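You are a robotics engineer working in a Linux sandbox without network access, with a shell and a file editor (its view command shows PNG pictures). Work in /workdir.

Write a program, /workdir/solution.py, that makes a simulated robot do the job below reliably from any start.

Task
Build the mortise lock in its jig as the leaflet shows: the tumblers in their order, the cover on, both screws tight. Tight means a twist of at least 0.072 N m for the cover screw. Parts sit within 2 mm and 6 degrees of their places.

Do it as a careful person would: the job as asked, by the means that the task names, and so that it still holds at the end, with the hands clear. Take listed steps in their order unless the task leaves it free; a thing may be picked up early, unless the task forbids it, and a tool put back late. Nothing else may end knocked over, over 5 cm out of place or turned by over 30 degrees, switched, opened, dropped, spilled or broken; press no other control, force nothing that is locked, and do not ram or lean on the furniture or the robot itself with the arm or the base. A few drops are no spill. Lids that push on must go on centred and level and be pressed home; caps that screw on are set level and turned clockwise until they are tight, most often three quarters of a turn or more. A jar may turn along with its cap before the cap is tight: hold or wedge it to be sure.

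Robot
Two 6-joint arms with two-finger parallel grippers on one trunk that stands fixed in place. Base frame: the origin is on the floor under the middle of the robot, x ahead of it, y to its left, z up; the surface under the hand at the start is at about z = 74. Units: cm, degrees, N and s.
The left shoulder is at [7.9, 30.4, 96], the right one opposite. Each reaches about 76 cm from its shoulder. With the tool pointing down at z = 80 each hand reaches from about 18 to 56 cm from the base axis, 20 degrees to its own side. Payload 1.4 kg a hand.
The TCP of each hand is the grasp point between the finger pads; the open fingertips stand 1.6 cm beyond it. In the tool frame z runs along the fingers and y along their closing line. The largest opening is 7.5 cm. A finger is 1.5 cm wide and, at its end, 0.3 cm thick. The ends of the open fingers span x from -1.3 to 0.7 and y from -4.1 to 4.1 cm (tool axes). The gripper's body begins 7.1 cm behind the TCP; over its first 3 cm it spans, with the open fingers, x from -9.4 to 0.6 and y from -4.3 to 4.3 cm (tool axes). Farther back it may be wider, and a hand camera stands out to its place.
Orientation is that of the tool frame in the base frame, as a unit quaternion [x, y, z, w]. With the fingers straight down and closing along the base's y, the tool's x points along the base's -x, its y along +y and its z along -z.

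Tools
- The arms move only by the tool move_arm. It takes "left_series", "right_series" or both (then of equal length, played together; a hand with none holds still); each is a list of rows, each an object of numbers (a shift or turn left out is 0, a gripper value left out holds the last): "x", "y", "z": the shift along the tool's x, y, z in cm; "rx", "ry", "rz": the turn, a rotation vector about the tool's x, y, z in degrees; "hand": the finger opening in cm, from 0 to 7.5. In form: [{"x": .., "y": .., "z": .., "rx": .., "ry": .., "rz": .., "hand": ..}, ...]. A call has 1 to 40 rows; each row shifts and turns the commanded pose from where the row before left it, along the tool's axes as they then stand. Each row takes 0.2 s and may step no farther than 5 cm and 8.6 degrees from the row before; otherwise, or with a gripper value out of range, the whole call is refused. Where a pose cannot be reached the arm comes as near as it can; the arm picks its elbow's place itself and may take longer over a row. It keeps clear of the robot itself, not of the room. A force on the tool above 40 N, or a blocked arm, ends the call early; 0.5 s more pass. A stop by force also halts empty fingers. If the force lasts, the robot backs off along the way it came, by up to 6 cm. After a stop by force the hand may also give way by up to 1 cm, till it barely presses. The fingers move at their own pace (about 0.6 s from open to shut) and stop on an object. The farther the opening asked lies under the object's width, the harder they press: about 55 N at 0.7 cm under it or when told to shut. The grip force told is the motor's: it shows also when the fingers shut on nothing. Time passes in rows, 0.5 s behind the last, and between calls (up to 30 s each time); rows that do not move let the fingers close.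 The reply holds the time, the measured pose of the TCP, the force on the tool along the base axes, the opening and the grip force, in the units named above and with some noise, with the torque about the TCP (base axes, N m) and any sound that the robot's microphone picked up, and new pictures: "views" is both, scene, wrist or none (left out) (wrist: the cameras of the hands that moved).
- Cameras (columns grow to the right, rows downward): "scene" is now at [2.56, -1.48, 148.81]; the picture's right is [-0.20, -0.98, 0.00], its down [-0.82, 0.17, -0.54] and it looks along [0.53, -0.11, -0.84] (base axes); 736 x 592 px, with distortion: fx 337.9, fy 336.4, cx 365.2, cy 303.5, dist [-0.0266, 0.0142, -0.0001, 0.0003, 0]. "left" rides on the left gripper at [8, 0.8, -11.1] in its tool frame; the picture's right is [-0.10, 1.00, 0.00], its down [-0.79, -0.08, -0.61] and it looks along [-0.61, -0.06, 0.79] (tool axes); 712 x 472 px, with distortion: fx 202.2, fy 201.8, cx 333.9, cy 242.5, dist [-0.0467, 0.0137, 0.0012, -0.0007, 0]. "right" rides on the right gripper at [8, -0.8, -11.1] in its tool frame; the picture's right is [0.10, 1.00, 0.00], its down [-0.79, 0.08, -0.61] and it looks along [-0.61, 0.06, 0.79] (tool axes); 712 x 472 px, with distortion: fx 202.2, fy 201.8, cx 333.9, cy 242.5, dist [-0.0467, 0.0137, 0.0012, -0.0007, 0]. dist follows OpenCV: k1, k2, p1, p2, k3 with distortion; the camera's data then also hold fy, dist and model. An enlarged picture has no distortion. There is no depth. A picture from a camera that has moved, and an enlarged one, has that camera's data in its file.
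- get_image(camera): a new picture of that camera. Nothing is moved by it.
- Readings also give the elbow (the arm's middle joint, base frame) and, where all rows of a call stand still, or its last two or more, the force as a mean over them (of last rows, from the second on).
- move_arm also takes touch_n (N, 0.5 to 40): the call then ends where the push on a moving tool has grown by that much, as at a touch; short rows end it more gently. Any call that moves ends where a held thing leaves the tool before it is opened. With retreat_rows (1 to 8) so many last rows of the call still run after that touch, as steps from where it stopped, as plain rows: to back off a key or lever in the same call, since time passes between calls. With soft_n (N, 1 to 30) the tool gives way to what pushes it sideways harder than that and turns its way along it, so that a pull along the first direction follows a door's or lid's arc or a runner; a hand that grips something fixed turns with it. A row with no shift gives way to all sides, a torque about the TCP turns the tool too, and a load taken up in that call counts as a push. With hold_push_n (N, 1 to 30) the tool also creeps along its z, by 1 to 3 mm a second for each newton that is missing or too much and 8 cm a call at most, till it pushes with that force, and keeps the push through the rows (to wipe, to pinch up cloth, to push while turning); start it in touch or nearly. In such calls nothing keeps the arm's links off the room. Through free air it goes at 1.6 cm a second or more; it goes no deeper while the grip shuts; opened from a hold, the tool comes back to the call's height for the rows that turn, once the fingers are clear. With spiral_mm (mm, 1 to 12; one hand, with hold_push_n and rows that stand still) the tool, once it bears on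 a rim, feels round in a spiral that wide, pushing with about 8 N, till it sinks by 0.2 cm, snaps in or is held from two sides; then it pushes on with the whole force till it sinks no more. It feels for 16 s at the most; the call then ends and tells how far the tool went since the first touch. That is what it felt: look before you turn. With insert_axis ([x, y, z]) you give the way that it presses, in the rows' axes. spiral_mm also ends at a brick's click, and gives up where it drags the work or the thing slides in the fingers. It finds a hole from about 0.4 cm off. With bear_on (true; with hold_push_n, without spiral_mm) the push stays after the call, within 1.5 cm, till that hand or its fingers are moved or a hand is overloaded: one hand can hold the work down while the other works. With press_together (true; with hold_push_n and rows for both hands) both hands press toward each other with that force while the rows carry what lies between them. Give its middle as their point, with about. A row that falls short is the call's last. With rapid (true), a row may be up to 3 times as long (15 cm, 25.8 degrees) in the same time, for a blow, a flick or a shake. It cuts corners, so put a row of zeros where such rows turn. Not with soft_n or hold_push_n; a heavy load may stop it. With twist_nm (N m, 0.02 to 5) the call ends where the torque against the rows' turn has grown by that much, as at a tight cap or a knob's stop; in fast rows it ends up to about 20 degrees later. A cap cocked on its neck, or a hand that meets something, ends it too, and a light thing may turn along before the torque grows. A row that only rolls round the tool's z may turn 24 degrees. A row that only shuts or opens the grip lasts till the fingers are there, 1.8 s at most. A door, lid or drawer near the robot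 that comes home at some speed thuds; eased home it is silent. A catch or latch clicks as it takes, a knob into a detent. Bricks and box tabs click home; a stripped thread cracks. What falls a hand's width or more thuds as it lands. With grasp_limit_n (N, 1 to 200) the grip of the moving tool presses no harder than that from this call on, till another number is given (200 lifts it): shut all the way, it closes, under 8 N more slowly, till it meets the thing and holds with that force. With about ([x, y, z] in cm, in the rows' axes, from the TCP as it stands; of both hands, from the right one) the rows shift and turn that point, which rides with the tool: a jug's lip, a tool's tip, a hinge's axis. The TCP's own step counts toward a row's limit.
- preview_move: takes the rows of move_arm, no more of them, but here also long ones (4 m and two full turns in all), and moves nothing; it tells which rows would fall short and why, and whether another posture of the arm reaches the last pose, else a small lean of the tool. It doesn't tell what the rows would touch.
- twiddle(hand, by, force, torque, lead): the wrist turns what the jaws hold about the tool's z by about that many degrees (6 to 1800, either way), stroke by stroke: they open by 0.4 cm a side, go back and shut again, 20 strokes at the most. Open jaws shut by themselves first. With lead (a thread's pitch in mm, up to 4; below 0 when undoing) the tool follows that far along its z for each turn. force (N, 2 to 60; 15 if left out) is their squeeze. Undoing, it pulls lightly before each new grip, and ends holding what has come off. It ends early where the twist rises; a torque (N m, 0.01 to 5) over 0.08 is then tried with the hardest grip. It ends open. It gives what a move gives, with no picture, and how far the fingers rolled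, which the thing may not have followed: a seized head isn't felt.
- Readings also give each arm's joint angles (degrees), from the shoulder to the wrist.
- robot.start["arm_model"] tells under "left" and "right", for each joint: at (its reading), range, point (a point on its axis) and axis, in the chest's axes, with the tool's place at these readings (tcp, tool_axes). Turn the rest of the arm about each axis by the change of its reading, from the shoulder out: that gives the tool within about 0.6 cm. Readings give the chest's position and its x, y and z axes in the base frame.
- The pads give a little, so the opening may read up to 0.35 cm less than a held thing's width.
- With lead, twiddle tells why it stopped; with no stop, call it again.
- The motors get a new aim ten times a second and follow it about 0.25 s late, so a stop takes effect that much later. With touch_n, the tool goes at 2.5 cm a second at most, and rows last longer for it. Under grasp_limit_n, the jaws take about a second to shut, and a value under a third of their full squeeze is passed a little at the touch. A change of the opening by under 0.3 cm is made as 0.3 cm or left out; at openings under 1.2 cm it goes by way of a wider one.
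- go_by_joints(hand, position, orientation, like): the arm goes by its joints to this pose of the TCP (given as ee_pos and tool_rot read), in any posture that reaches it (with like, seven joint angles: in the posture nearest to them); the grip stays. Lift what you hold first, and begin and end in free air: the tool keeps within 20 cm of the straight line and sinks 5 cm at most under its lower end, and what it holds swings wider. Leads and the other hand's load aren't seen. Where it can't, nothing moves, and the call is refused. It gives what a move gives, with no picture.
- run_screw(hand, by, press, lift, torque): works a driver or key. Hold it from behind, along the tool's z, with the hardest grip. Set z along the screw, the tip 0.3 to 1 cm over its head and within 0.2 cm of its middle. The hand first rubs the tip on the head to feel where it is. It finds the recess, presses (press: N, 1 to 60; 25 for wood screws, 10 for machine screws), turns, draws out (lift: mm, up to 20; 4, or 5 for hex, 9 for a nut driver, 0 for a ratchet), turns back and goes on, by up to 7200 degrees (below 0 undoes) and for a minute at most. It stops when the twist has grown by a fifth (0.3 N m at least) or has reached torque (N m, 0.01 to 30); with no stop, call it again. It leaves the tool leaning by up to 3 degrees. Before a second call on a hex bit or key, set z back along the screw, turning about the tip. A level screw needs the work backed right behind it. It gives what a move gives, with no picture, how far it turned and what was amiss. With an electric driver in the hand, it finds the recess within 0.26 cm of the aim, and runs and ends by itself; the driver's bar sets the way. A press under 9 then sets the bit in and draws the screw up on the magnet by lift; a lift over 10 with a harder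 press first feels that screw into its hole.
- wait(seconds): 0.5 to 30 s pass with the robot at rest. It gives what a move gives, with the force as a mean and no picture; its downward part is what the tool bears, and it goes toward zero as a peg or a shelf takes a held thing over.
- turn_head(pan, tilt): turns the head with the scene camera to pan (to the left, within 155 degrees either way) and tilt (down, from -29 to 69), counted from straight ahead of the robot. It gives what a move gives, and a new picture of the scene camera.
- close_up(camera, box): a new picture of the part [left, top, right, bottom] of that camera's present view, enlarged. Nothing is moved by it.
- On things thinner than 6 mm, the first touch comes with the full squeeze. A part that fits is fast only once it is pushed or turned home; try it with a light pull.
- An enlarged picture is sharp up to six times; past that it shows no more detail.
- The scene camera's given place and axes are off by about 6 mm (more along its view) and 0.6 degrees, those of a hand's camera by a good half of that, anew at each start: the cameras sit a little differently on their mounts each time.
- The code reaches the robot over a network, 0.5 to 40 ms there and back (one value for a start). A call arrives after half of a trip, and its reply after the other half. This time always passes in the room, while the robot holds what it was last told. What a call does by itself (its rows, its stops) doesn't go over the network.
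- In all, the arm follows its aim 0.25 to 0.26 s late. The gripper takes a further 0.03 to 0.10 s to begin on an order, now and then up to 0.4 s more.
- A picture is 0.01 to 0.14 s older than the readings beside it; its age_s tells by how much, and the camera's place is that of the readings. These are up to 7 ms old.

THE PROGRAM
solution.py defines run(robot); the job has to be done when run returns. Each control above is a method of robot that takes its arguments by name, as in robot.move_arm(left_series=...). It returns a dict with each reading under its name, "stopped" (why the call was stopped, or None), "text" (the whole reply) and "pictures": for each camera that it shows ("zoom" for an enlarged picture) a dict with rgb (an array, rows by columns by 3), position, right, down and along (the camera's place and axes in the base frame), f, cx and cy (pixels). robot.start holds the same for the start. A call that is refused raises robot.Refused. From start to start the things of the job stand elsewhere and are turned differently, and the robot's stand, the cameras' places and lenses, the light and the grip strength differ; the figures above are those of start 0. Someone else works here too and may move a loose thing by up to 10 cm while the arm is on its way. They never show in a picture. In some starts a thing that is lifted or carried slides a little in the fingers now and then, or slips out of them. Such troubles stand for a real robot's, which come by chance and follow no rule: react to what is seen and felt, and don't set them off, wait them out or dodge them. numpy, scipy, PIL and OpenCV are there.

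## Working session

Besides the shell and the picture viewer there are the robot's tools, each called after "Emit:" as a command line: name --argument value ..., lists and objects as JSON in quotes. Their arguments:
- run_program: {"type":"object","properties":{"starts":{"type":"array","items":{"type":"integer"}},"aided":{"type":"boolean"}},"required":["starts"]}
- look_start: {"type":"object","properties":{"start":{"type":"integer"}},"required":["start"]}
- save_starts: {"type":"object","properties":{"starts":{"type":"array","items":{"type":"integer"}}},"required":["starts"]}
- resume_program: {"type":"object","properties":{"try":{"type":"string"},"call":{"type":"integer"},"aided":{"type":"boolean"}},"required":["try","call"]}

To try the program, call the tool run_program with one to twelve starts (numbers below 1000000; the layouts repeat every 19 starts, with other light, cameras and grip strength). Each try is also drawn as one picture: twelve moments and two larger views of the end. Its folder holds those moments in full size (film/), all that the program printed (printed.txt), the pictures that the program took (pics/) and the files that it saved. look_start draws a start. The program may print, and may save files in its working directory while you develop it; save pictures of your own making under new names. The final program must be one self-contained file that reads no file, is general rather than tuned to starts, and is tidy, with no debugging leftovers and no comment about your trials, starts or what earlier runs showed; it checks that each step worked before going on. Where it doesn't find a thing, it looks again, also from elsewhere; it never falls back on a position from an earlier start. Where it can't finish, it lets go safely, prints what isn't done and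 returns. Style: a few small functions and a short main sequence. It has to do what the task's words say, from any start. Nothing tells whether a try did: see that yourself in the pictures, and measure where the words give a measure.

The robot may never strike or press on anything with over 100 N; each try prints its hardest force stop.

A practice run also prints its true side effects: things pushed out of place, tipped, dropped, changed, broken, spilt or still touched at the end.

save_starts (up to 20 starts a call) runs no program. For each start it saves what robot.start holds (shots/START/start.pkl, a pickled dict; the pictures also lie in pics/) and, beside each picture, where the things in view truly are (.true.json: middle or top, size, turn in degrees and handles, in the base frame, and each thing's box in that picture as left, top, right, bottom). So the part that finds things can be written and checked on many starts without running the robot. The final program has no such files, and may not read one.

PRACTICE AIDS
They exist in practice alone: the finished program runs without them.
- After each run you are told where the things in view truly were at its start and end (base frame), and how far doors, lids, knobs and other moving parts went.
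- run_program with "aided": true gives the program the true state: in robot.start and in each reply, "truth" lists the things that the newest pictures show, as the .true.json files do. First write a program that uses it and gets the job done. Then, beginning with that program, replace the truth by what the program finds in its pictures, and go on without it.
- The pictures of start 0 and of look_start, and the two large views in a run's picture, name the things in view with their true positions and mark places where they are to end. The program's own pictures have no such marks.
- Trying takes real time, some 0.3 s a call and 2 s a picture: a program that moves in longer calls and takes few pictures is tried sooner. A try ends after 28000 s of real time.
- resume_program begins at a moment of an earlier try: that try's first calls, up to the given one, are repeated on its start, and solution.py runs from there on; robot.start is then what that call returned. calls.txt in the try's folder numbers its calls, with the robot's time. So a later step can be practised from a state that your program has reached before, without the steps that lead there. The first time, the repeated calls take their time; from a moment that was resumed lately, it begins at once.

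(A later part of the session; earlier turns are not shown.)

```bash
cd /workdir/dev; cat v_arm.py v_drive.py; cat ds.py t65.py sv.py p2
```

```text
# ---------------------------------------------------------------- the arms

PLAY = np.array([0.25, 0.9, 0.2, 0.15, 0.2, 0.15])  # how far friction makes each joint trail its command
TAKE_UP = np.array([1, 10, 3, 1, 1, 1])  # how much of that builds up for each degree that it turns
GIVE = np.array([0.5, 0.75, 0.75, 4.6, 4.6, 4.6])  # how many degrees each joint yields to 1 N m
RUN_UP = np.array([0.7, -2, -1, 1.3, 1.3, 1.3])
TUCKED = np.array([0, 0, 95, 80, 90, 0])
BERTH = 4.5  # the gap that the arms keep between them, to begin with
# What an arm's readings miss: joint offsets, give per N m, the gripper's seat, the shoulder's place.
USUAL_ERRORS = np.r_[np.zeros(6), 0, 0.08, 0.03, 0.45, 0.2, 0, np.zeros(9)]
ERROR_SPREAD = np.r_[np.full(6, 2.0), 0.01, 0.04, 0.05, 0.3, 0.3, 0.01, np.full(3, 0.1), np.full(3, 0.3), 2, 2, 0.2]


class Arm:
    """One arm with its camera. Poses are true ones, as far as the arm's errors are known."""

    def __init__(self, robot, side):
        self.robot, self.side, self.lens = robot, side, robot.start['pictures'][side]
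        self.chain = Chain(robot.start['arm_model'][side], np.array(robot.start['chest position']))
        self.read(robot.start)
        self.command, self.errors, self.fixes = self.q, USUAL_ERRORS, []
        self.eye = self.mount = inv(self.chain.pose(self.q)) @ camera_pose(self.lens)
        self.parked = TUCKED + np.eye(6)[0] * np.sign(self.chain.points[0, 1]) * 80
        _, shoulder, elbow, wrist, motor, _ = self.chain.points
        lines = np.linspace(shoulder, elbow, 6)[1:], np.linspace(elbow, wrist, 6), np.array([motor, motor - 3 * self.chain.axes[4]])
        self.limbs = [np.insert(line, 3, radius, 1) for line, radius in zip(lines, (4.5, 4.5, 3.7))]
        self.shells = [Shape(np.vstack([box(-r, r, -r, r, -r, r) * 0.88 + p for *p, r in limb[[0, -1]]])) for limb in self.limbs]
        self.load = []  # the shape in the fingers, with its pose in the tool frame
        self.unborne = 0  # how much of its weight the joints have yet to take up
        self.other, self.berth = None, BERTH

    def read(self, reply):
        T = shift(*reply[self.side + '_ee_pos'])
        T[:3, :3] = Rotation.from_quat(reply[self.side + '_tool_rot']).as_matrix()
        self.take_pose(T, self.chain.angles(reply[self.side + '_joint angles']))
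        self.width = reply[self.side + '_gripper_width']

    def take_pose(self, T, coarse):
        """Note the joint angles for a reading of the tool's pose, which is finer than theirs."""
        fine = self.chain.solve(T, coarse, 8)
        self.q = fine if np.isfinite(fine).all() else coarse

    def drive(self, rows, **options):
        """Play rows. Both arms take in the readings, for an arm at rest creeps too."""
        self.reply = self.robot.move_arm(**{self.side + '_series': rows}, **options)
        self.read(self.reply)
        self.other.read(self.reply)

    @property
    def tip(self):
        """The point that is steered with care: the pinch of the fingers, or the bit of a held driver."""
        return next((held @ TIP for shape, held in self.load if shape is DRIVER), PINCH)

    def bend(self, q, errors):
        return errors[:6] + errors[6:12] * self.chain.torques(q)

    def links(self, q=None, errors=None):
        q, errors = self.q if q is None else q, self.errors if errors is None else errors
        return shift(*errors[18:]) @ self.chain.links(q + self.bend(q, errors))

    def tool_at(self, links, errors=None):
        return links[..., 5, :, :] @ self.chain.tool @ as_pose((self.errors if errors is None else errors)[12:18])

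    def tool(self, q=None, errors=None):
        return self.tool_at(self.links(q, errors), errors)

    def joints_for(self, T, near=None, spare=0):
        q = self.chain.solve(shift(*-self.errors[18:]) @ T @ inv(as_pose(self.errors[12:18])), near, spare)
        return q - self.bend(q - self.bend(q, self.errors), self.errors)

    def learn(self, seen):
        """Take in that the tool is now seen at this pose, and explain all such sightings by the arm's errors."""
        self.fixes.append((self.q, inv(seen)))
        q, undo = map(np.array, zip(*self.fixes))

        def misfit(x):
            miss = as_six(undo @ self.tool(q, USUAL_ERRORS + x * ERROR_SPREAD)) / np.repeat([0.08, 0.2], 3)
            return np.r_[(miss / (1 + miss ** 2 / 9) ** 0.25).ravel(), x]
        self.errors = USUAL_ERRORS + least_squares(misfit, (self.errors - USUAL_ERRORS) / ERROR_SPREAD, ftol=1e-4).x * ERROR_SPREAD

    def nudge(self, seen):
        """Take in where the fingertips are seen, for the moves near here."""
        self.errors = self.errors + np.r_[np.zeros(18), ((seen - self.tool()) @ PINCH)[:3, 3]]

    def hand(self, T=None):
        """The gripper's shapes, placed."""
        T = self.tool() if T is None else T
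        return [(FINGERS[0], T @ shift(y=self.width / 2)), (FINGERS[1], T @ shift(y=-self.width / 2)), (PALM, T)]

    def body(self, q=None):
        """All of the arm's shapes and its load, placed."""
        links = self.links(q)
        T = self.tool_at(links)
        return [*self.hand(T), (CAMERA, T), *zip(self.shells, links[1:]), *[(shape, T @ held) for shape, held in self.load]]

    def balls(self, q, width=None, loaded=True):
        """The gripper, the limbs and the load as balls, for each of a stack of joint angles."""
        links = self.links(q)
        T, limbs = self.tool_at(links), [carry(links[..., k, :, :], limb) for k, limb in enumerate(self.limbs, 1)]
        load = [carry(T @ held, shape.points) for shape, held in self.load * loaded]
        return np.concatenate([carry(T, gripper_balls(self.width if width is None else width)), *limbs, *load], -2)

    def follow(self, path, hand=None, touching=False, **options):
        """Lead the joints through path, a row for each entry, commanding them ahead by their play."""
        lead, last, rows = np.clip(self.command - self.q, -PLAY, PLAY), self.q, []
        for q in path:
            lead, last = np.clip(lead + TAKE_UP * (q - last), -PLAY, PLAY), q
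            rows += self.rows(self.command, q + lead)
            self.command = q + lead
        if hand is not None:
            rows[0]['hand'] = float(hand)
        for i in range(0, len(rows), 40):
            self.drive(rows[i:i + 40], **options)
            crowded = 'meet the other arm' in self.reply['text']
            if crowded or self.reply['stopped']:
                say('  BLOCKED',self.reply['text'][:700]) # DEBUG
                self.command, self.berth = self.q, self.berth + 1.5 * crowded
                raise Blocked('the %s arm was stopped: %s' % (self.side, self.reply['stopped'] or 'the other one is near'))
        if not touching:
            self.command = self.q + lead

    def rows(self, a, b):
        step = as_six(inv(self.chain.pose(a)) @ self.chain.pose(b))
        if norm(step[:3]) > 4.8 or norm(step[3:]) > 8.3 or np.abs(b - a).max() > 10:
            return self.rows(a, (a + b) / 2) + self.rows((a + b) / 2, b)
        return [dict(zip(('x', 'y', 'z', 'rx', 'ry', 'rz'), map(float, step)))]

    def glide(self, *stops, pace=3.5, **options):
        """Go through joint angles in turn, easing out of the start and into the end; pace is in cm a row."""
        stops = np.array([self.q, *stops])
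        fine = np.vstack([np.linspace(a, b, 12, endpoint=False) for a, b in zip(stops, stops[1:])] + [stops[-1]])
        T = self.chain.pose(fine)
        steps = as_six(inv(T[:-1]) @ T[1:])
        way = np.r_[0, np.cumsum(np.maximum(np.linalg.norm(steps[:, :3], axis=1), np.linalg.norm(steps[:, 3:], axis=1) / 1.8))]
        t = np.linspace(0, 1, int(1.25 * way[-1] / pace) + 3)[1:]
        t = way[-1] * (t + t * t * (3 - 2 * t)) / 2
        self.follow(np.stack([np.interp(t, way, joint) for joint in fine.T], 1), **options)

    def reach(self, T):
        q = self.joints_for(T, self.q, 4.5)
        if not np.isfinite(q).all():
            raise Setback('the %s arm cannot reach there' % self.side)
        return q

    def move(self, T, pace=1.0, **options):
        """A short, nearly straight move of the tool."""
        self.glide(self.reach(T), pace=pace, **options)

    def lift(self, height, **options):
        """Straight up or, where the joints don't allow that, up by the shoulder alone."""
        q = self.joints_for(shift(z=height) @ self.tool(), self.q, 4.5)
        self.glide(q if np.isfinite(q).all() else self.q + np.eye(6)[1] * height / self.levers()[1, 2], pace=1.0, **options)

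    def levers(self):
        """How the tip moves for a degree of each joint."""
        T, axes, points = self.chain.joints(self.q)
        return np.radians(np.cross(axes, (T @ self.tip)[:3, 3] - points))

    def settle(self, T, sideways, upright, above=0.0, tries=6):
        """Come to rest with the tip this near to a pose, or above it on the arc along which the shoulder lowers it there.

        The joints stick, so each try begins with a run-up that leaves their friction the same. Tells whether it got there.
        """
        for gain in [1] + [0.55] * (tries - 1) + [0]:
            miss, arc = ((T - self.tool()) @ self.tip)[:3, 3], self.levers()[1]
            aside = miss[:2] - (above > 0) * arc[:2] * miss[2] / arc[2]
            if not gain or norm(aside) < sideways and abs(miss[2] + above) < upright and norm(rotvec(inv(T) @ self.tool())) < 1.2:
                return norm(aside) < 2 * sideways
            goal = self.q + gain * (self.reach(shift(*arc * above / arc[2]) @ T) - self.q)
            self.follow(goal + np.outer([1, 1, 0.7, 0.45, 0.25, 0.1, 0], RUN_UP))

    def press(self, *stages, sink=0.0):
        """Sink by the shoulder alone, then aim at each pose in turn while pushing with the force that goes with it."""
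        levers = self.levers()
        stops = [self.q - np.eye(6)[1] * sink / levers[1, 2]]
        stops += [self.reach(T) + GIVE * np.degrees(levers @ force) / 100 for T, force in stages]
        ramps = [np.linspace(a, b, 5)[1:] for a, b in zip(stops, stops[1:])]
        self.follow(np.vstack([np.linspace(self.q, stops[0], int(abs(sink) / 0.65) + 2)[1:], stops[0], *ramps]), touching=True)

    def bear(self, weight):
        """Have the joints carry that much more weight at the tip from now on."""
        self.press((self.tool(), (0, 0, weight)))
        self.command = self.q

    def grip(self, width, force=200):
        self.drive([{'hand': float(width)}], grasp_limit_n=force)

    def look(self, point, radius):
        """An enlarged picture of what lies within radius of a point."""
        frame = frame_around(self.lens, apply(inv(self.tool() @ self.eye), point), radius)
        picture = self.robot.close_up(camera=self.side, box=frame)['pictures']['zoom']
        self.take_pose(camera_pose(picture) @ inv(self.mount), self.q)
        return View(picture, self.tool() @ self.eye)


class Setback(Exception):
    """A step did not come off."""


class Blocked(Setback):
    """An arm was stopped on its way, and has gone slack."""


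def gripper_balls(width):
    return BALLS[:, :4] + np.multiply.outer(width, np.outer(BALLS[:, 4], [0, 1, 0, 0]))


def frame_around(lens, point, radius):
    """The part of a camera's picture that shows the surroundings of a point given in its own frame."""
    flat, size = point[:2] / max(point[2], 1), np.array(lens['rgb'].shape[1::-1])
    flat = flat * np.polyval([lens['dist'][1], lens['dist'][0], 1], min(flat @ flat, 3))
    half = size / 2 / np.clip(size[1] / 2 * point[2] / radius / lens['f'], 1.1, 6)
    middle = np.clip(flat * lens['f'] + [lens['cx'], lens['cy']], half, size - half)
    return [int(v) for v in np.r_[middle - half, middle + half]]


# ---------------------------------------------------------------- driving the screws

DRIVEN = 0.4  # how high a screw's tip is in the lock once its head bears on the cover
CLEAR = 8.2  # how far the driver is raised to clear its rack
WEIGHT = 4.6  # the driver's, in N
PRESSES = 14  # how often the driver is tried on one screw


def ease_of_driving(cell, arm, screw, G):
    """ease for each turn of the driver over a screw (rows) and each grasp on it (columns)."""
    poses = cell.lock @ shift(*screw.seat[:2, 3], -1) @ inv(TIP) @ screw.same
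    return ease(cell, arm, cell.driver, poses[:, None], G, np.full(len(G), 4.2))


def plan_driver(cell):
    """The best arm and grasp for the driver."""
    driver = cell.driver
    G, widths, _ = driver.grasps
    merit = np.array([ease(cell, arm, driver, driver.pose, G, widths + driver.opening)
                      + sum(ease_of_driving(cell, arm, screw, G).max(0) for screw in cell.screws) for arm in cell.arms])
    if not np.isfinite(merit).any():
        raise Setback('the driver cannot be reached')
    side, k = np.unravel_index(merit.argmax(), merit.shape)
    return cell.arms[side], G[k]


def sight_driver(cell, arm, view=None):
    """Note how the driver sits in the fingers, where it turns easily about their closing line; returns its pose."""
    held = arm.load[0][1]
    arm.load = [(DRIVER, shift(held[0, 3], 0, held[2, 3]) @ turn(y=np.degrees(np.arctan2(held[0, 2], held[2, 2]))))]
    return check_load(cell, arm, cell.driver, [view or arm.look(*load_view(arm))], (0, -5, 5, -10, 10, -16, 16),
                      (0.15, 0.01, 0.15, 0.1, 5, 0.1))


def leave_driver(arm):
    """Open the hand and take it off the driver: back along the fingers or, where the arm can't do that, up."""
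    arm.grip(7.5)
    arm.load = []
    try:
        arm.move(arm.tool() @ shift(z=-10), pace=2)
    except Setback:
        arm.lift(10)


def take_driver(cell):
    """Close in on the driver, looking twice, and grip it. Returns the arm."""
    driver = cell.driver
    if driver.pose is None:
        take_stock(cell)
    arm, G = plan_driver(cell)
    travel(cell, arm, arm.joints_for(driver.pose @ G @ shift(z=-10)), hand=7.5)
    for reach, back in (3, 4), (1, 0):
        T, quality = refine([arm.look(driver.middle, 11)], DRIVER, driver.pose, shift(*driver.middle), (1, 1, 0.5, 1.5, 1.5, 5),
                            cell.blockers(but=driver), reach)
        if quality < 0.55:
            driver.pose = None
            raise Setback('the driver is not where it was')
        driver.pose = T
        arm.move(T @ G @ shift(z=-back), pace=2)
    arm.move(T @ G)
    arm.grip(0)
    if abs(arm.width - 4.2) > 0.3:
        leave_driver(arm)
        raise Setback('the fingers did not close on the driver')
    arm.load, arm.unborne, driver.pose, driver.origin = [(DRIVER, inv(arm.tool()) @ T)], WEIGHT, None, T
    return arm


def draw_out(cell, arm):
    """Draw the held driver straight up out of its rack. It binds there unless the wrist is braced for its weight."""
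    driver, last = cell.driver, -np.inf
    for _ in range(18):
        height = (arm.tool() - tool_for(arm, driver.origin))[2, 3]
        say('  draw',arm.unborne,((arm.tool()-tool_for(arm,driver.origin))@arm.tip)[:3,3],rotvec(arm.tool()@inv(tool_for(arm,driver.origin))),arm.reply[arm.side+'_ft_force'],arm.reply[arm.side+'_ft_torque']) # DEBUG
        if height > CLEAR - 0.6 and (sight_driver(cell, arm) - driver.origin)[2, 3] > driver.entry + 0.8:
            driver.origin = None
            return
        try:
            if arm.unborne:
                arm.bear(arm.unborne)
                arm.unborne = 0
                continue
            if height < min(last + 0.3, driver.entry):
                arm.move(arm.tool() @ turn(y=-2))
            arm.move(tool_for(arm, driver.origin, min(height + 0.8 + height / 5, CLEAR + 0.2)))
            last = height
        except Blocked:
            arm.unborne = WEIGHT / 2
    raise Setback('the driver does not come out of its rack')


def sight_bit(cell, arm, screw):
    """Let the other camera look at the bit and the screw from two sides, and note where both are."""
    other, head, driver = arm.other, apply(screw.pose, RECESS), arm.tool() @ arm.load[0][1]
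    views = watch(cell, [other], head + [0, 0, 1.5], 4.5)
    post_observer(cell, arm, arm.q, np.linspace(head - [0, 0, 0.3], head + [0, 0, 4], 5), views[0].pose[:3, 3])
    views += watch(cell, [other], head + [0, 0, 1.5], 4.5)
    fits = [refine(views, DRIVER, driver, driver @ TIP, (0.5, 0.5, 0.4, 0.7, 0.7, 0.5), cell.things(), reach) for reach in (0.8, 2)]
    seen, quality = max(fits, key=lambda f: f[1])
    if quality < 0.55:
        raise Setback('the bit is not to be seen')
    arm.nudge(shift(*((seen - driver) @ TIP)[:3, 3]) @ arm.tool())
    tips = [cell.lock @ shift(*screw.seat[:2, 3], DRIVEN + z) for z in (0, 0.25, 0.5, 0.75)]
    fits = [refine(views, SCREW, T, T, (0.05, 0.05, 0.12, 4, 4, 1), cell.blockers(but=screw), 0.1) for T in tips]
    fits.append(refine(views, SCREW, tips[-1], tips[-1], (0.1, 0.1, 0.2, 8, 8, 1), cell.blockers(but=screw), 0.3, LEANS[:9]))
    screw.pose = max(fits, key=lambda f: f[1])[0]


def run_in(arm, bit_at, depth):
    """Set the bit in and press, which starts the driver, while the screw goes in by depth. Tells whether the clutch clicked."""
    arm.press((bit_at(-0.3), (0, 0, -2)), (bit_at(-0.45 - depth), (0, 0, -12.5)), sink=(arm.tool() - bit_at(-0.1))[2, 3])
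    heard = arm.reply['text']
    for _ in range(4):
        if 'click' not in heard:
            arm.drive([{}] * 12)
            heard += arm.reply['text']
    say('  drive','click' in heard,heard.count('clock'),((arm.tool()-bit_at(0))@arm.tip)[:3,3],rotvec(arm.tool()@inv(bit_at(0))),arm.reply[arm.side+'_ft_force']) # DEBUG
    arm.follow(np.linspace(arm.command, arm.q, 4))
    heard += arm.reply['text']
    bit = arm.tool() @ arm.tip
    arm.move(shift(*bit[:3, 3]) @ turn(z=6) @ shift(*-bit[:3, 3]) @ arm.tool())  # untwisted, the bit lets go of the head
    arm.lift(0.6)
    arm.lift(1.2)
    return 'click' in heard


def tighten(cell, arm, screw):
    """Press the driver onto a screw, if this hold on it allows that, till its clutch clicks and the head bears on the cover."""
    def bit_at(height):
        return tool_for(arm, shift(*apply(screw.pose, RECESS)) @ inv(TIP) @ rotation, height)
    merit = ease_of_driving(cell, arm, screw, inv(arm.load[0][1])[None])[:, 0]
    if not np.isfinite(merit).any():
        return
    rotation, clicked = turn(z=yaw_of(cell.lock)) @ screw.same[merit.argmax()], False
    travel(cell, arm, arm.joints_for(bit_at(3.5), spare=3))
    post_observer(cell, arm, arm.reach(bit_at(1.3)), apply(screw.pose, np.linspace((0, 0, 1.5), (0, 0, 6), 5)))
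    while True:
        sight_driver(cell, arm)
        arm.settle(bit_at(0), 0.25, 0.3, above=1.3)
        sight_bit(cell, arm, screw)
        say('  screw',as_six(inv(cell.lock)@screw.pose),as_six(arm.load[0][1])) # DEBUG
        depth = (inv(cell.lock) @ screw.pose)[2, 3] - DRIVEN
        screw.tight, screw.presses = clicked and depth < 0.15, screw.presses + 1
        if screw.tight or screw.presses > PRESSES:
            return arm.move(bit_at(3.5))
        if arm.settle(bit_at(0), 0.08, 0.22, above=0.4, tries=12):
            clicked = run_in(arm, bit_at, max(depth, 0))
        else:
            arm.lift(1.5)


def find_hole(cell, arm):
    """Look at the rack from a step back, and feel for its hole with the bit, which slides forward as it lands."""
    driver = cell.driver
    travel(cell, arm, arm.joints_for(tool_for(arm, cell.rack @ shift(x=-10) @ driver.seat, CLEAR + 0.5)))
    view = arm.look(apply(cell.rack, (0, -3, 3)), 12)
    sight_driver(cell, arm, view)
    rack, quality = refine([view], RACK, cell.rack, cell.rack, (1, 1, 0.1, 0.5, 0.5, 5), arm.body(), 3)
    if quality < 0.45:
        raise Setback('the rack is not to be seen')
    cell.rack = rack
    for angle, distance in [(0, 0), *product(range(0, 360, 60), [0.55]), *product(range(0, 360, 30), [1.1])]:
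        home = shift(*apply(turn(z=angle), (distance, 0, 0)) + rack[:3, 3] - [0.25, 0, 0]) @ turn(z=yaw_of(rack)) @ driver.seat
        arm.move(tool_for(arm, home, CLEAR), pace=2)
        arm.settle(tool_for(arm, home, driver.entry), 0.15, 0.3, above=0.6)
        for depth, sink in (2, 1.0), (3, 0):
            arm.press((tool_for(arm, home, driver.entry - depth), (0, 0, -0.5)), sink=sink)
            miss = ((arm.tool() - tool_for(arm, home, driver.entry)) @ arm.tip)[:3, 3]
            say('  rack',miss) # DEBUG
            if miss[2] < -1.2:
                driver.origin = home
                return
            if norm(miss[:2]) > 0.7:
                break
        arm.follow([arm.q])
    raise Setback('the driver does not go into its rack')


def put_driver_back(cell, arm):
    """Lower the driver into its rack, and let go."""
    driver = cell.driver
    if driver.origin is None:
        find_hole(cell, arm)
    for height in np.arange((arm.tool() - tool_for(arm, driver.origin))[2, 3] - 1, -1.4, -1.2):
        arm.move(tool_for(arm, driver.origin, max(height, -0.2)))
        say('  lower',((arm.tool()-tool_for(arm,driver.origin))@arm.tip)[:3,3],rotvec(arm.tool()@inv(tool_for(arm,driver.origin)))) # DEBUG
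    arm.bear(-WEIGHT / 2)
    driver.pose = driver.origin
    leave_driver(arm)
from alld import *
import alld,re
alld.say=lambda *a: None
np.set_printoptions(precision=2,suppress=True,linewidth=200)
CASE_AT={154:(55.3,-5),156:(50.5,-5),157:(50.35,-10),162:(55.5,-5),164:(50.5,-10),166:(50.4,-10)}
NAMES=[p.name for p in kit()]
def dataset():
    out=[]
    for s in CASE_AT:
        t=open('/workdir/runs/069_start%d/log.txt'%s).read().split('\n'); name=None
        for i,l in enumerate(t):
            if '=====' in l: name=l.split('===== ')[1]
            if 'rummaged' in l:
                tags=list(dict.fromkeys(re.findall(r' lock (\d+[lr]) ',' '.join(t[max(0,i-14):i]))))
                tags=[[x for x in tags if x[-1]==c][-1] for c in 'lr' if any(x[-1]==c for x in tags)]; tags.sort()
                tr=next((x for x in t[i:i+8] if 'TRUE' in x),None)
                if tr is None or len(tags)<2: continue
                T=[(np.array(eval(a)),float(b),float(c)) for a,b,c in re.findall(r'(\[[^\]]*,[^\]]*\]) yaw (\S+) tilt (\S+)',tr)]
                out.append(dict(s=s,name=name,tags=tags,truth=T,got=any('spot' in x and 'True' in x for x in t[i:i+6])))
    return out
LOGS={}
def setup(d):
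    L=LOGS.setdefault(d['s'],None) or logof(69,str(d['s'])); LOGS[d['s']]=L; views=[]; errs={}
    for t in d['tags']:
        c,a,v=scene(L[t]); v.pose=L[t]['anchored']; views.append(v); a.nudge(v.pose@inv(a.eye)); errs[a.side]=a.errors
    for a in c.arms: a.errors=errs[a.side]
    p=c.parts[NAMES.index(d['name'])]; point=L[t]['point']; reach=L[d['tags'][0]]['radius']-p.shape.radius
    true=[(x-[*CASE_AT[d['s']],75.05],y,tl) for x,y,tl in d['truth']]
    true=sorted([(apply(c.lock,x),y,tl) for x,y,tl in true],key=lambda f:norm(f[0]-point))
    return c,p,views,point,reach,true
if __name__=='__main__':
    D=dataset(); print(len(D)); last=None
    for k,d in enumerate(D):
        key=(d['s'],d['name'])
        if key!=last: print('\n',*key,end=': '); last=key
        print('%d:%s%s'%(k,d['tags'][0][:4].lstrip('0'),'+' if d['got'] else '-'),end=' ')
from sv import *
def over(items,shape,T): return max(max(o.depth(apply(inv(U)@T,np.vstack([shape.skin,shape.inside]))),shape.depth(apply(inv(T)@U,o.skin))) for o,U in items)
D=dataset(); K=[int(x) for x in sys.argv[2:]][int(sys.argv[1])::2]; out={}
for k in K:
    c,p,views,point,reach,true=setup(D[k]); known=c.blockers(but=p); t0=time.time()
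    cl=Clues(views,p.shape,point,known); G=rummage(cl,point,reach,[c.seats(p)[0],*[p.pose]*(p.pose is not None)])
    fits=[refine(views,p.shape,T,shift(*apply(T,p.shape.middle)),(0.2,0.2,0.2,4,4,4),known,0.1) for T in G]
    print(k,p.name[:6],'r%.0f t%.0f %.0fs'%(reach,true[0][2],time.time()-t0),*['| e%.1f t%.0f %.1f>%.1f q%.2f ov%.2f'%(norm(apply(T,p.shape.middle)-true[0][0]),np.degrees(np.arccos(T[2,2])),cl.best(g)[0],cl.best(T)[0],q,over(c.obstacles(p),p.shape,T)) for g,(T,q) in zip(G,fits)],flush=True)
from ds import *
def crop(v,x,r=3.5,size=250,items=()):
    im=overlay(v,items,sp=4) if items else v.rgb[...,::-1]; u=v.pixels(x); k=size/2/(r*v.scale(x))
    return cv2.warpAffine(im,np.array([[k,0,size/2-k*u[0]],[0,k,size/2-k*u[1]]]),(size,size),flags=cv2.INTER_AREA)
def sheet(ims,cols=6):
    while len(ims)%cols: ims.append(ims[0]*0)
    cv2.imwrite('/tmp/a.png',np.vstack([np.hstack(ims[k:k+cols]) for k in range(0,len(ims),cols)]))
if __name__=='__main__':
    D=dataset(); ims=[]
    for k in map(int,sys.argv[1:]):
        c,p,views,point,reach,true=setup(D[k])
        for v in views:
            im=crop(v,true[0][0],p.shape.radius+1.2); cv2.putText(im,'%d %s r%.0f'%(k,p.name[:6],reach),(3,14),0,.5,(0,255,255),1); ims.append(im)
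    sheet(ims)
#!/bin/bash
export OMP_NUM_THREADS=1 OPENBLAS_NUM_THREADS=1; f=$1; shift
(timeout 570 python3 $f 0 "$@" > /tmp/o0 2>&1 & timeout 570 python3 $f 1 "$@" > /tmp/o1 2>&1; wait); cat /tmp/o0 /tmp/o1 | sort -n
```

```bash
cd /workdir/dev; python3 ds.py; cat alld.py x40.py | head -120; cat x_log2.py | head -80
```

```text
213

 154 motor: 0:124+ 1:129- 2:131- 3:183- 4:232- 5:272- 6:306+ 7:312- 
 156 switch: 8:62+ 9:67+ 10:71+ 11:77+ 
 156 motor: 12:186+ 13:192+ 14:198- 15:200- 16:263+ 17:269- 18:271- 19:304+ 20:310- 21:312- 22:330+ 23:336- 24:338- 25:356+ 26:362- 27:364- 28:382+ 29:388- 30:390- 31:408+ 32:414- 33:416- 
 156 latch: 34:437+ 35:442+ 
 156 cam: 36:629+ 37:633+ 38:638+ 39:643+ 40:649+ 41:654+ 
 156 brass tumbler: 42:996+ 43:1001+ 44:1020+ 45:1024+ 46:1043+ 47:1046+ 48:1050+ 49:1062- 50:1064- 51:1082+ 52:1086+ 53:1104+ 54:1108+ 55:1120+ 56:1138- 57:1198- 58:1258- 59:1318- 
 156 black tumbler: 60:1380+ 61:1385+ 62:1389- 63:1391- 64:1409+ 65:1414+ 66:1433+ 67:1436+ 68:1451+ 69:1469+ 70:1472+ 71:1476- 72:1478- 73:1496+ 74:1499- 75:1501- 76:1519+ 77:1522+ 78:1541+ 79:1544+ 80:1563+ 81:1566- 82:1569- 83:1587- 84:1647- 
 156 steel tumbler: 85:1747- 
 156 right screw: 86:2054- 87:2072- 88:2098- 89:2125- 90:2148+ 91:2151+ 92:2155- 93:2157- 94:2175- 95:2198- 96:2227- 97:2253- 98:2276- 99:2302- 
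 157 switch: 100:66- 101:84- 102:145- 103:206- 104:267- 105:327- 106:387- 107:448- 108:509- 109:569- 110:630- 111:691- 
 157 spring: 112:905+ 113:910+ 114:962+ 115:1007+ 116:1052+ 117:1093+ 118:1137+ 119:1181+ 120:1191+ 
 162 latch: 121:229+ 122:233+ 
 162 cam: 123:367+ 124:372+ 
 162 deadbolt: 125:505+ 
 162 brass tumbler: 126:540+ 127:543+ 
 162 black tumbler: 128:583+ 129:586+ 130:604+ 131:626+ 132:648+ 133:670+ 134:692+ 135:714+ 136:736+ 137:758+ 138:780+ 139:802+ 
 162 steel tumbler: 140:862+ 141:867- 142:869+ 143:903+ 144:927+ 145:949+ 146:970+ 147:992+ 148:1013+ 149:1034+ 150:1056+ 
 162 left screw: 151:1138+ 152:1144- 153:1146- 
 164 switch: 154:60+ 155:65+ 
 164 cam: 156:361+ 157:365+ 
 164 rocker: 158:475+ 159:480+ 
 164 deadbolt: 160:521+ 161:526+ 
 164 brass tumbler: 162:572+ 163:577+ 164:596- 165:654- 166:712- 167:770- 168:828- 169:886- 170:944- 171:1002- 172:1060- 173:1118- 
 164 black tumbler: 174:1176+ 175:1181+ 176:1184+ 177:1298+ 178:1304+ 
 164 steel tumbler: 179:1366- 180:1399+ 181:1421+ 182:1458+ 183:1480+ 184:1502+ 185:1524+ 186:1546+ 187:1568+ 188:1590+ 
 164 left screw: 189:1680+ 190:1685- 191:1688- 
 164 right screw: 192:1947- 193:1950- 
 166 motor: 194:92- 195:124- 196:185- 197:209- 198:233+ 199:238+ 
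 166 latch: 200:285- 
 166 follower: 201:377+ 
 166 cam: 202:394+ 203:399+ 
 166 rocker: 204:510- 205:540- 
 166 deadbolt: 206:590+ 207:594+ 208:597+ 209:613+ 210:618+ 
 166 black tumbler: 211:731+ 212:735+ from tools import *
for n in 'v_geom v_case v_parts v_chain v_arm v_scene v_kit v_cell v_hand v_drive v_job'.split():
    if os.path.exists('/workdir/dev/'+n+'.py'): exec(compile(open('/workdir/dev/'+n+'.py').read(),n,'exec'))
import tools; tools.View=View
def restore(c,s):
    c.lock,c.leaflet,c.rack=s['lock'],s['leaflet'],s['rack']; c.rests=[(Shape(x),np.eye(4)) for x in s['rests']]
    if c.rack is not None: c.driver.pose=c.rack@c.driver.seat
    for p,(T,d) in zip(c.parts+[c.driver],s['parts']): p.pose,p.done=T,d
    for a,d in zip(c.arms,s['arms']):
        a.q,a.command,a.width,a.errors,a.eye,a.fixes=d['q'],d['command'],d['width'],d['errors'],d['eye'],d['fixes']; a.load=[((c.parts+[c.driver])[i].shape,h) for i,h in d['load']]
    if c.arms[0].fixes: c.stand=shift(*np.mean([(inv(undo)-a.chain.pose(q))[:3,3] for a in c.arms for q,undo in a.fixes],0))
def scene(e):
    """cell, arm, view for a log entry"""
    class R: start=pickle.load(open('/workdir/shots/0/start.pkl','rb'))
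    if os.path.exists(e['dir']+'/start.pkl'): R.start=pickle.load(open(e['dir']+'/start.pkl','rb'))
    c=Cell(R); restore(c,e['state'])
    if 'f' not in e: return c,None,None
    v=View(dict(rgb=cv2.imread(e['dir']+'/p_%s.jpg'%e['tag'])[...,::-1],f=e['f'],cx=e['centre'][0],cy=e['centre'][1]),e['pose'])
    a=c.arms[e['tag'][-1]=='r']; a.look=lambda *x: v
    return c,a,v


# stress test: parts are let fall on purpose
NAMES=dict(switch='bolt switch',motor='clutch motor',latch='latch bolt',spring='bolt spring',follower='spindle follower',cam='throw cam',rocker='return rocker',cover='mortise cover')
TRUTH={}
class Counting(Counting):
    def __getattr__(s,n):
        f=super().__getattr__(n)
        def g(*a,**k):
            out=f(*a,**k); t=out.get('truth') or []
            if isinstance(t,dict): t=t.get('things',[])
            for name in {x['name'] for x in t}: TRUTH[name]=(NCALL[0],[x for x in t if x['name']==name])
            return out
        return g
def truth(p):
    n,T=TRUTH.get(NAMES.get(p.name,'cover screw' if p.shape is SCREW else p.name),(0,[]))
    return ' '.join('@%d %s yaw %s tilt %s'%(n,t['centre'],t.get('yaw'),t.get('tilt')) for t in T)
_spot=spot
def spot(cell,arm,part,*a):
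    r=_spot(cell,arm,part,*a); say('   TRUE',truth(part)); return r
DROPPED=set(); _deliver=deliver
def deliver(cell,arm,part,goal):
    rng=np.random.default_rng([int(abs(cell.lock[0,3])*1000),cell.parts.index(part)]); how=rng.choice(['seat','way','no'],p=[.4,.3,.3])
    if part.name in DROPPED or goal is None or how=='no' or not cell.over_lock(goal[:3,3]): return _deliver(cell,arm,part,goal)
    DROPPED.add(part.name)
    T=tool_for(arm,goal,part.entry+rng.uniform(.5,2.5))
    if how=='seat': q=arm.joints_for(shift(*rng.normal(0,.35,2))@T,spare=3)
    else:
        q=arm.q+(arm.joints_for(T,spare=3)-arm.q)*rng.uniform(.1,.7); q=arm.joints_for(shift(z=rng.uniform(1,5))@arm.tool(q),q,3)
    travel(cell,arm,q); say('DROP',how,part.name,load_view(arm)[0],'lock',cell.lock[:3,3])
    arm.grip(arm.width+1.5); raise Blocked('let fall')
def run(robot):
    cell = Cell(robot)
    try:
        persist(cell, take_stock)
        for arm in cell.arms: persist(cell, calibrate, arm)
        mark('uncover'); persist(cell, uncover)
        for part in cell.parts:
            mark(part.name)
            if part is cell.screws[0]: persist(cell, take_stock)
            try: persist(cell, fit_part, part)
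            except Exception:
                say('FAILED',part.name,trace()); persist(cell,stand_down); part.done=True; part.pose=None
            say('   END',*['%s %s;'%(p.name[:5],truth(p)) for p in cell.parts if p.done]) if part.name in('steel tumbler','right screw') else 0
    except Exception: say(trace())
    mark('end'); persist(cell, stand_down)


def traced(name,show):
    f=globals()[name]
    def g(*a,**k):
        t=time.time(); out=f(*a,**k)
        try: say(name,*show(out,*a,**k))
        except Exception as e: say(name,'??',repr(e))
        return out
    globals()[name]=g
def tilt_of(T): return np.degrees(np.arccos(np.clip(abs(T[2,2]),0,1)))
def gdesc(T):
    h=np.degrees(np.arctan2(-T[0,1],T[1,1])); return 'h%.0f t%.0f'%(h,np.degrees(np.arcsin(T[0,2]*np.cos(np.radians(h))+T[1,2]*np.sin(np.radians(h)))))
traced('choose_move',lambda o,c,p,*a,**k:[p.name,None] if o is None else [p.name,o[0].side,'w',o[2],'pick',gdesc(p.pose@o[1]),'place',gdesc(o[3]@o[1]),'e%.0f'%o[0].joints_for(o[3]@o[1])[2]])
def fitted(v,s,T):
    if s is RACK: return 'rack'
    for e in LOG[-4:]:
        if e['tag'] in [x.tag for x in v]: e['fitted']=[([p.shape for p in CELL[0].parts+[CELL[0].driver]].index(SCREW if s is SCREW_GLINT else s),T)]
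    return ','.join(x.tag for x in v)
traced('refine',lambda o,v,s,T,*a,**k:[fitted(v,s,o[0]),'q %.2f'%o[1],as_six(shift(*-apply(T,s.middle))@o[0]@inv(T)@shift(*apply(T,s.middle)))])
traced('spot',lambda o,c,a,p,*r:[p.name,o,*([p.middle,'yaw %.0f'%yaw_of(p.pose),'down',-p.pose[2,:3]] if o else [])])
traced('seated',lambda o,p,T,s,*a:[o,len(a)>2 and 'c' or '',as_six(shift(*-apply(s,p.shape.middle))@T@inv(s)@shift(*apply(s,p.shape.middle)))])
traced('post_observer',lambda o,c,a,q,m,*e:[gdesc(a.other.tool()),((a.other.tool()@a.other.eye)[:3,3]-m.mean(0)).round(),'own',((a.tool(q)@a.eye)[:3,3]-m.mean(0)).round()])
_settle=Arm.settle
def settle(self,T,*a,**k):
    seq=[]; f=self.follow
    def g(path,*b,**kk):
        r=f(path,*b,**kk); seq.append(','.join('%.0f'%x for x in ((self.tool()-T)@self.tip)[:3,3]*100)); return r
    self.follow=g
    try: r=_settle(self,T,*a,**k)
    finally: del self.follow
    say('  settle',' '.join(seq)); return r
Arm.settle=settle
_grip=Arm.grip
def grip(self,w,*a,**k):
    _grip(self,w,*a,**k); say('  grip',round(w,2),self.width,self.reply[self.side+'_gripper_force'])
Arm.grip=grip
def mark(tag): LOG.append(dict(tag=tag,state=snap())); say('=====',tag); save()
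def resumed(robot,n,tag,start='*'):
    import glob
    cell=Cell.__new__(Cell); d=glob.glob('/workdir/runs/%03d_start%s'%(n,start))[0]
    class R: start=pickle.load(open(d+'/start.pkl','rb'))
    _init(cell,R); CELL[0]=cell; cell.robot=Counting(robot); pickle.dump(R.start,open('start.pkl','wb'))
    L={e['tag']:e for e in pickle.load(open(d+'/log.pkl','rb'))}; restore(cell,L[tag]['state']); NCALL[0]=L[tag]['state']['calls']
    for a in cell.arms: a.robot=cell.robot
    e=[e for t,e in L.items() if t.endswith('top')][-1]
    cell.top=keep(View(dict(rgb=cv2.imread(d+'/p_%s.jpg'%e['tag'])[...,::-1],f=e['f'],cx=e['centre'][0],cy=e['centre'][1]),e['pose']),e['tag'],state=snap())
    return cell
```

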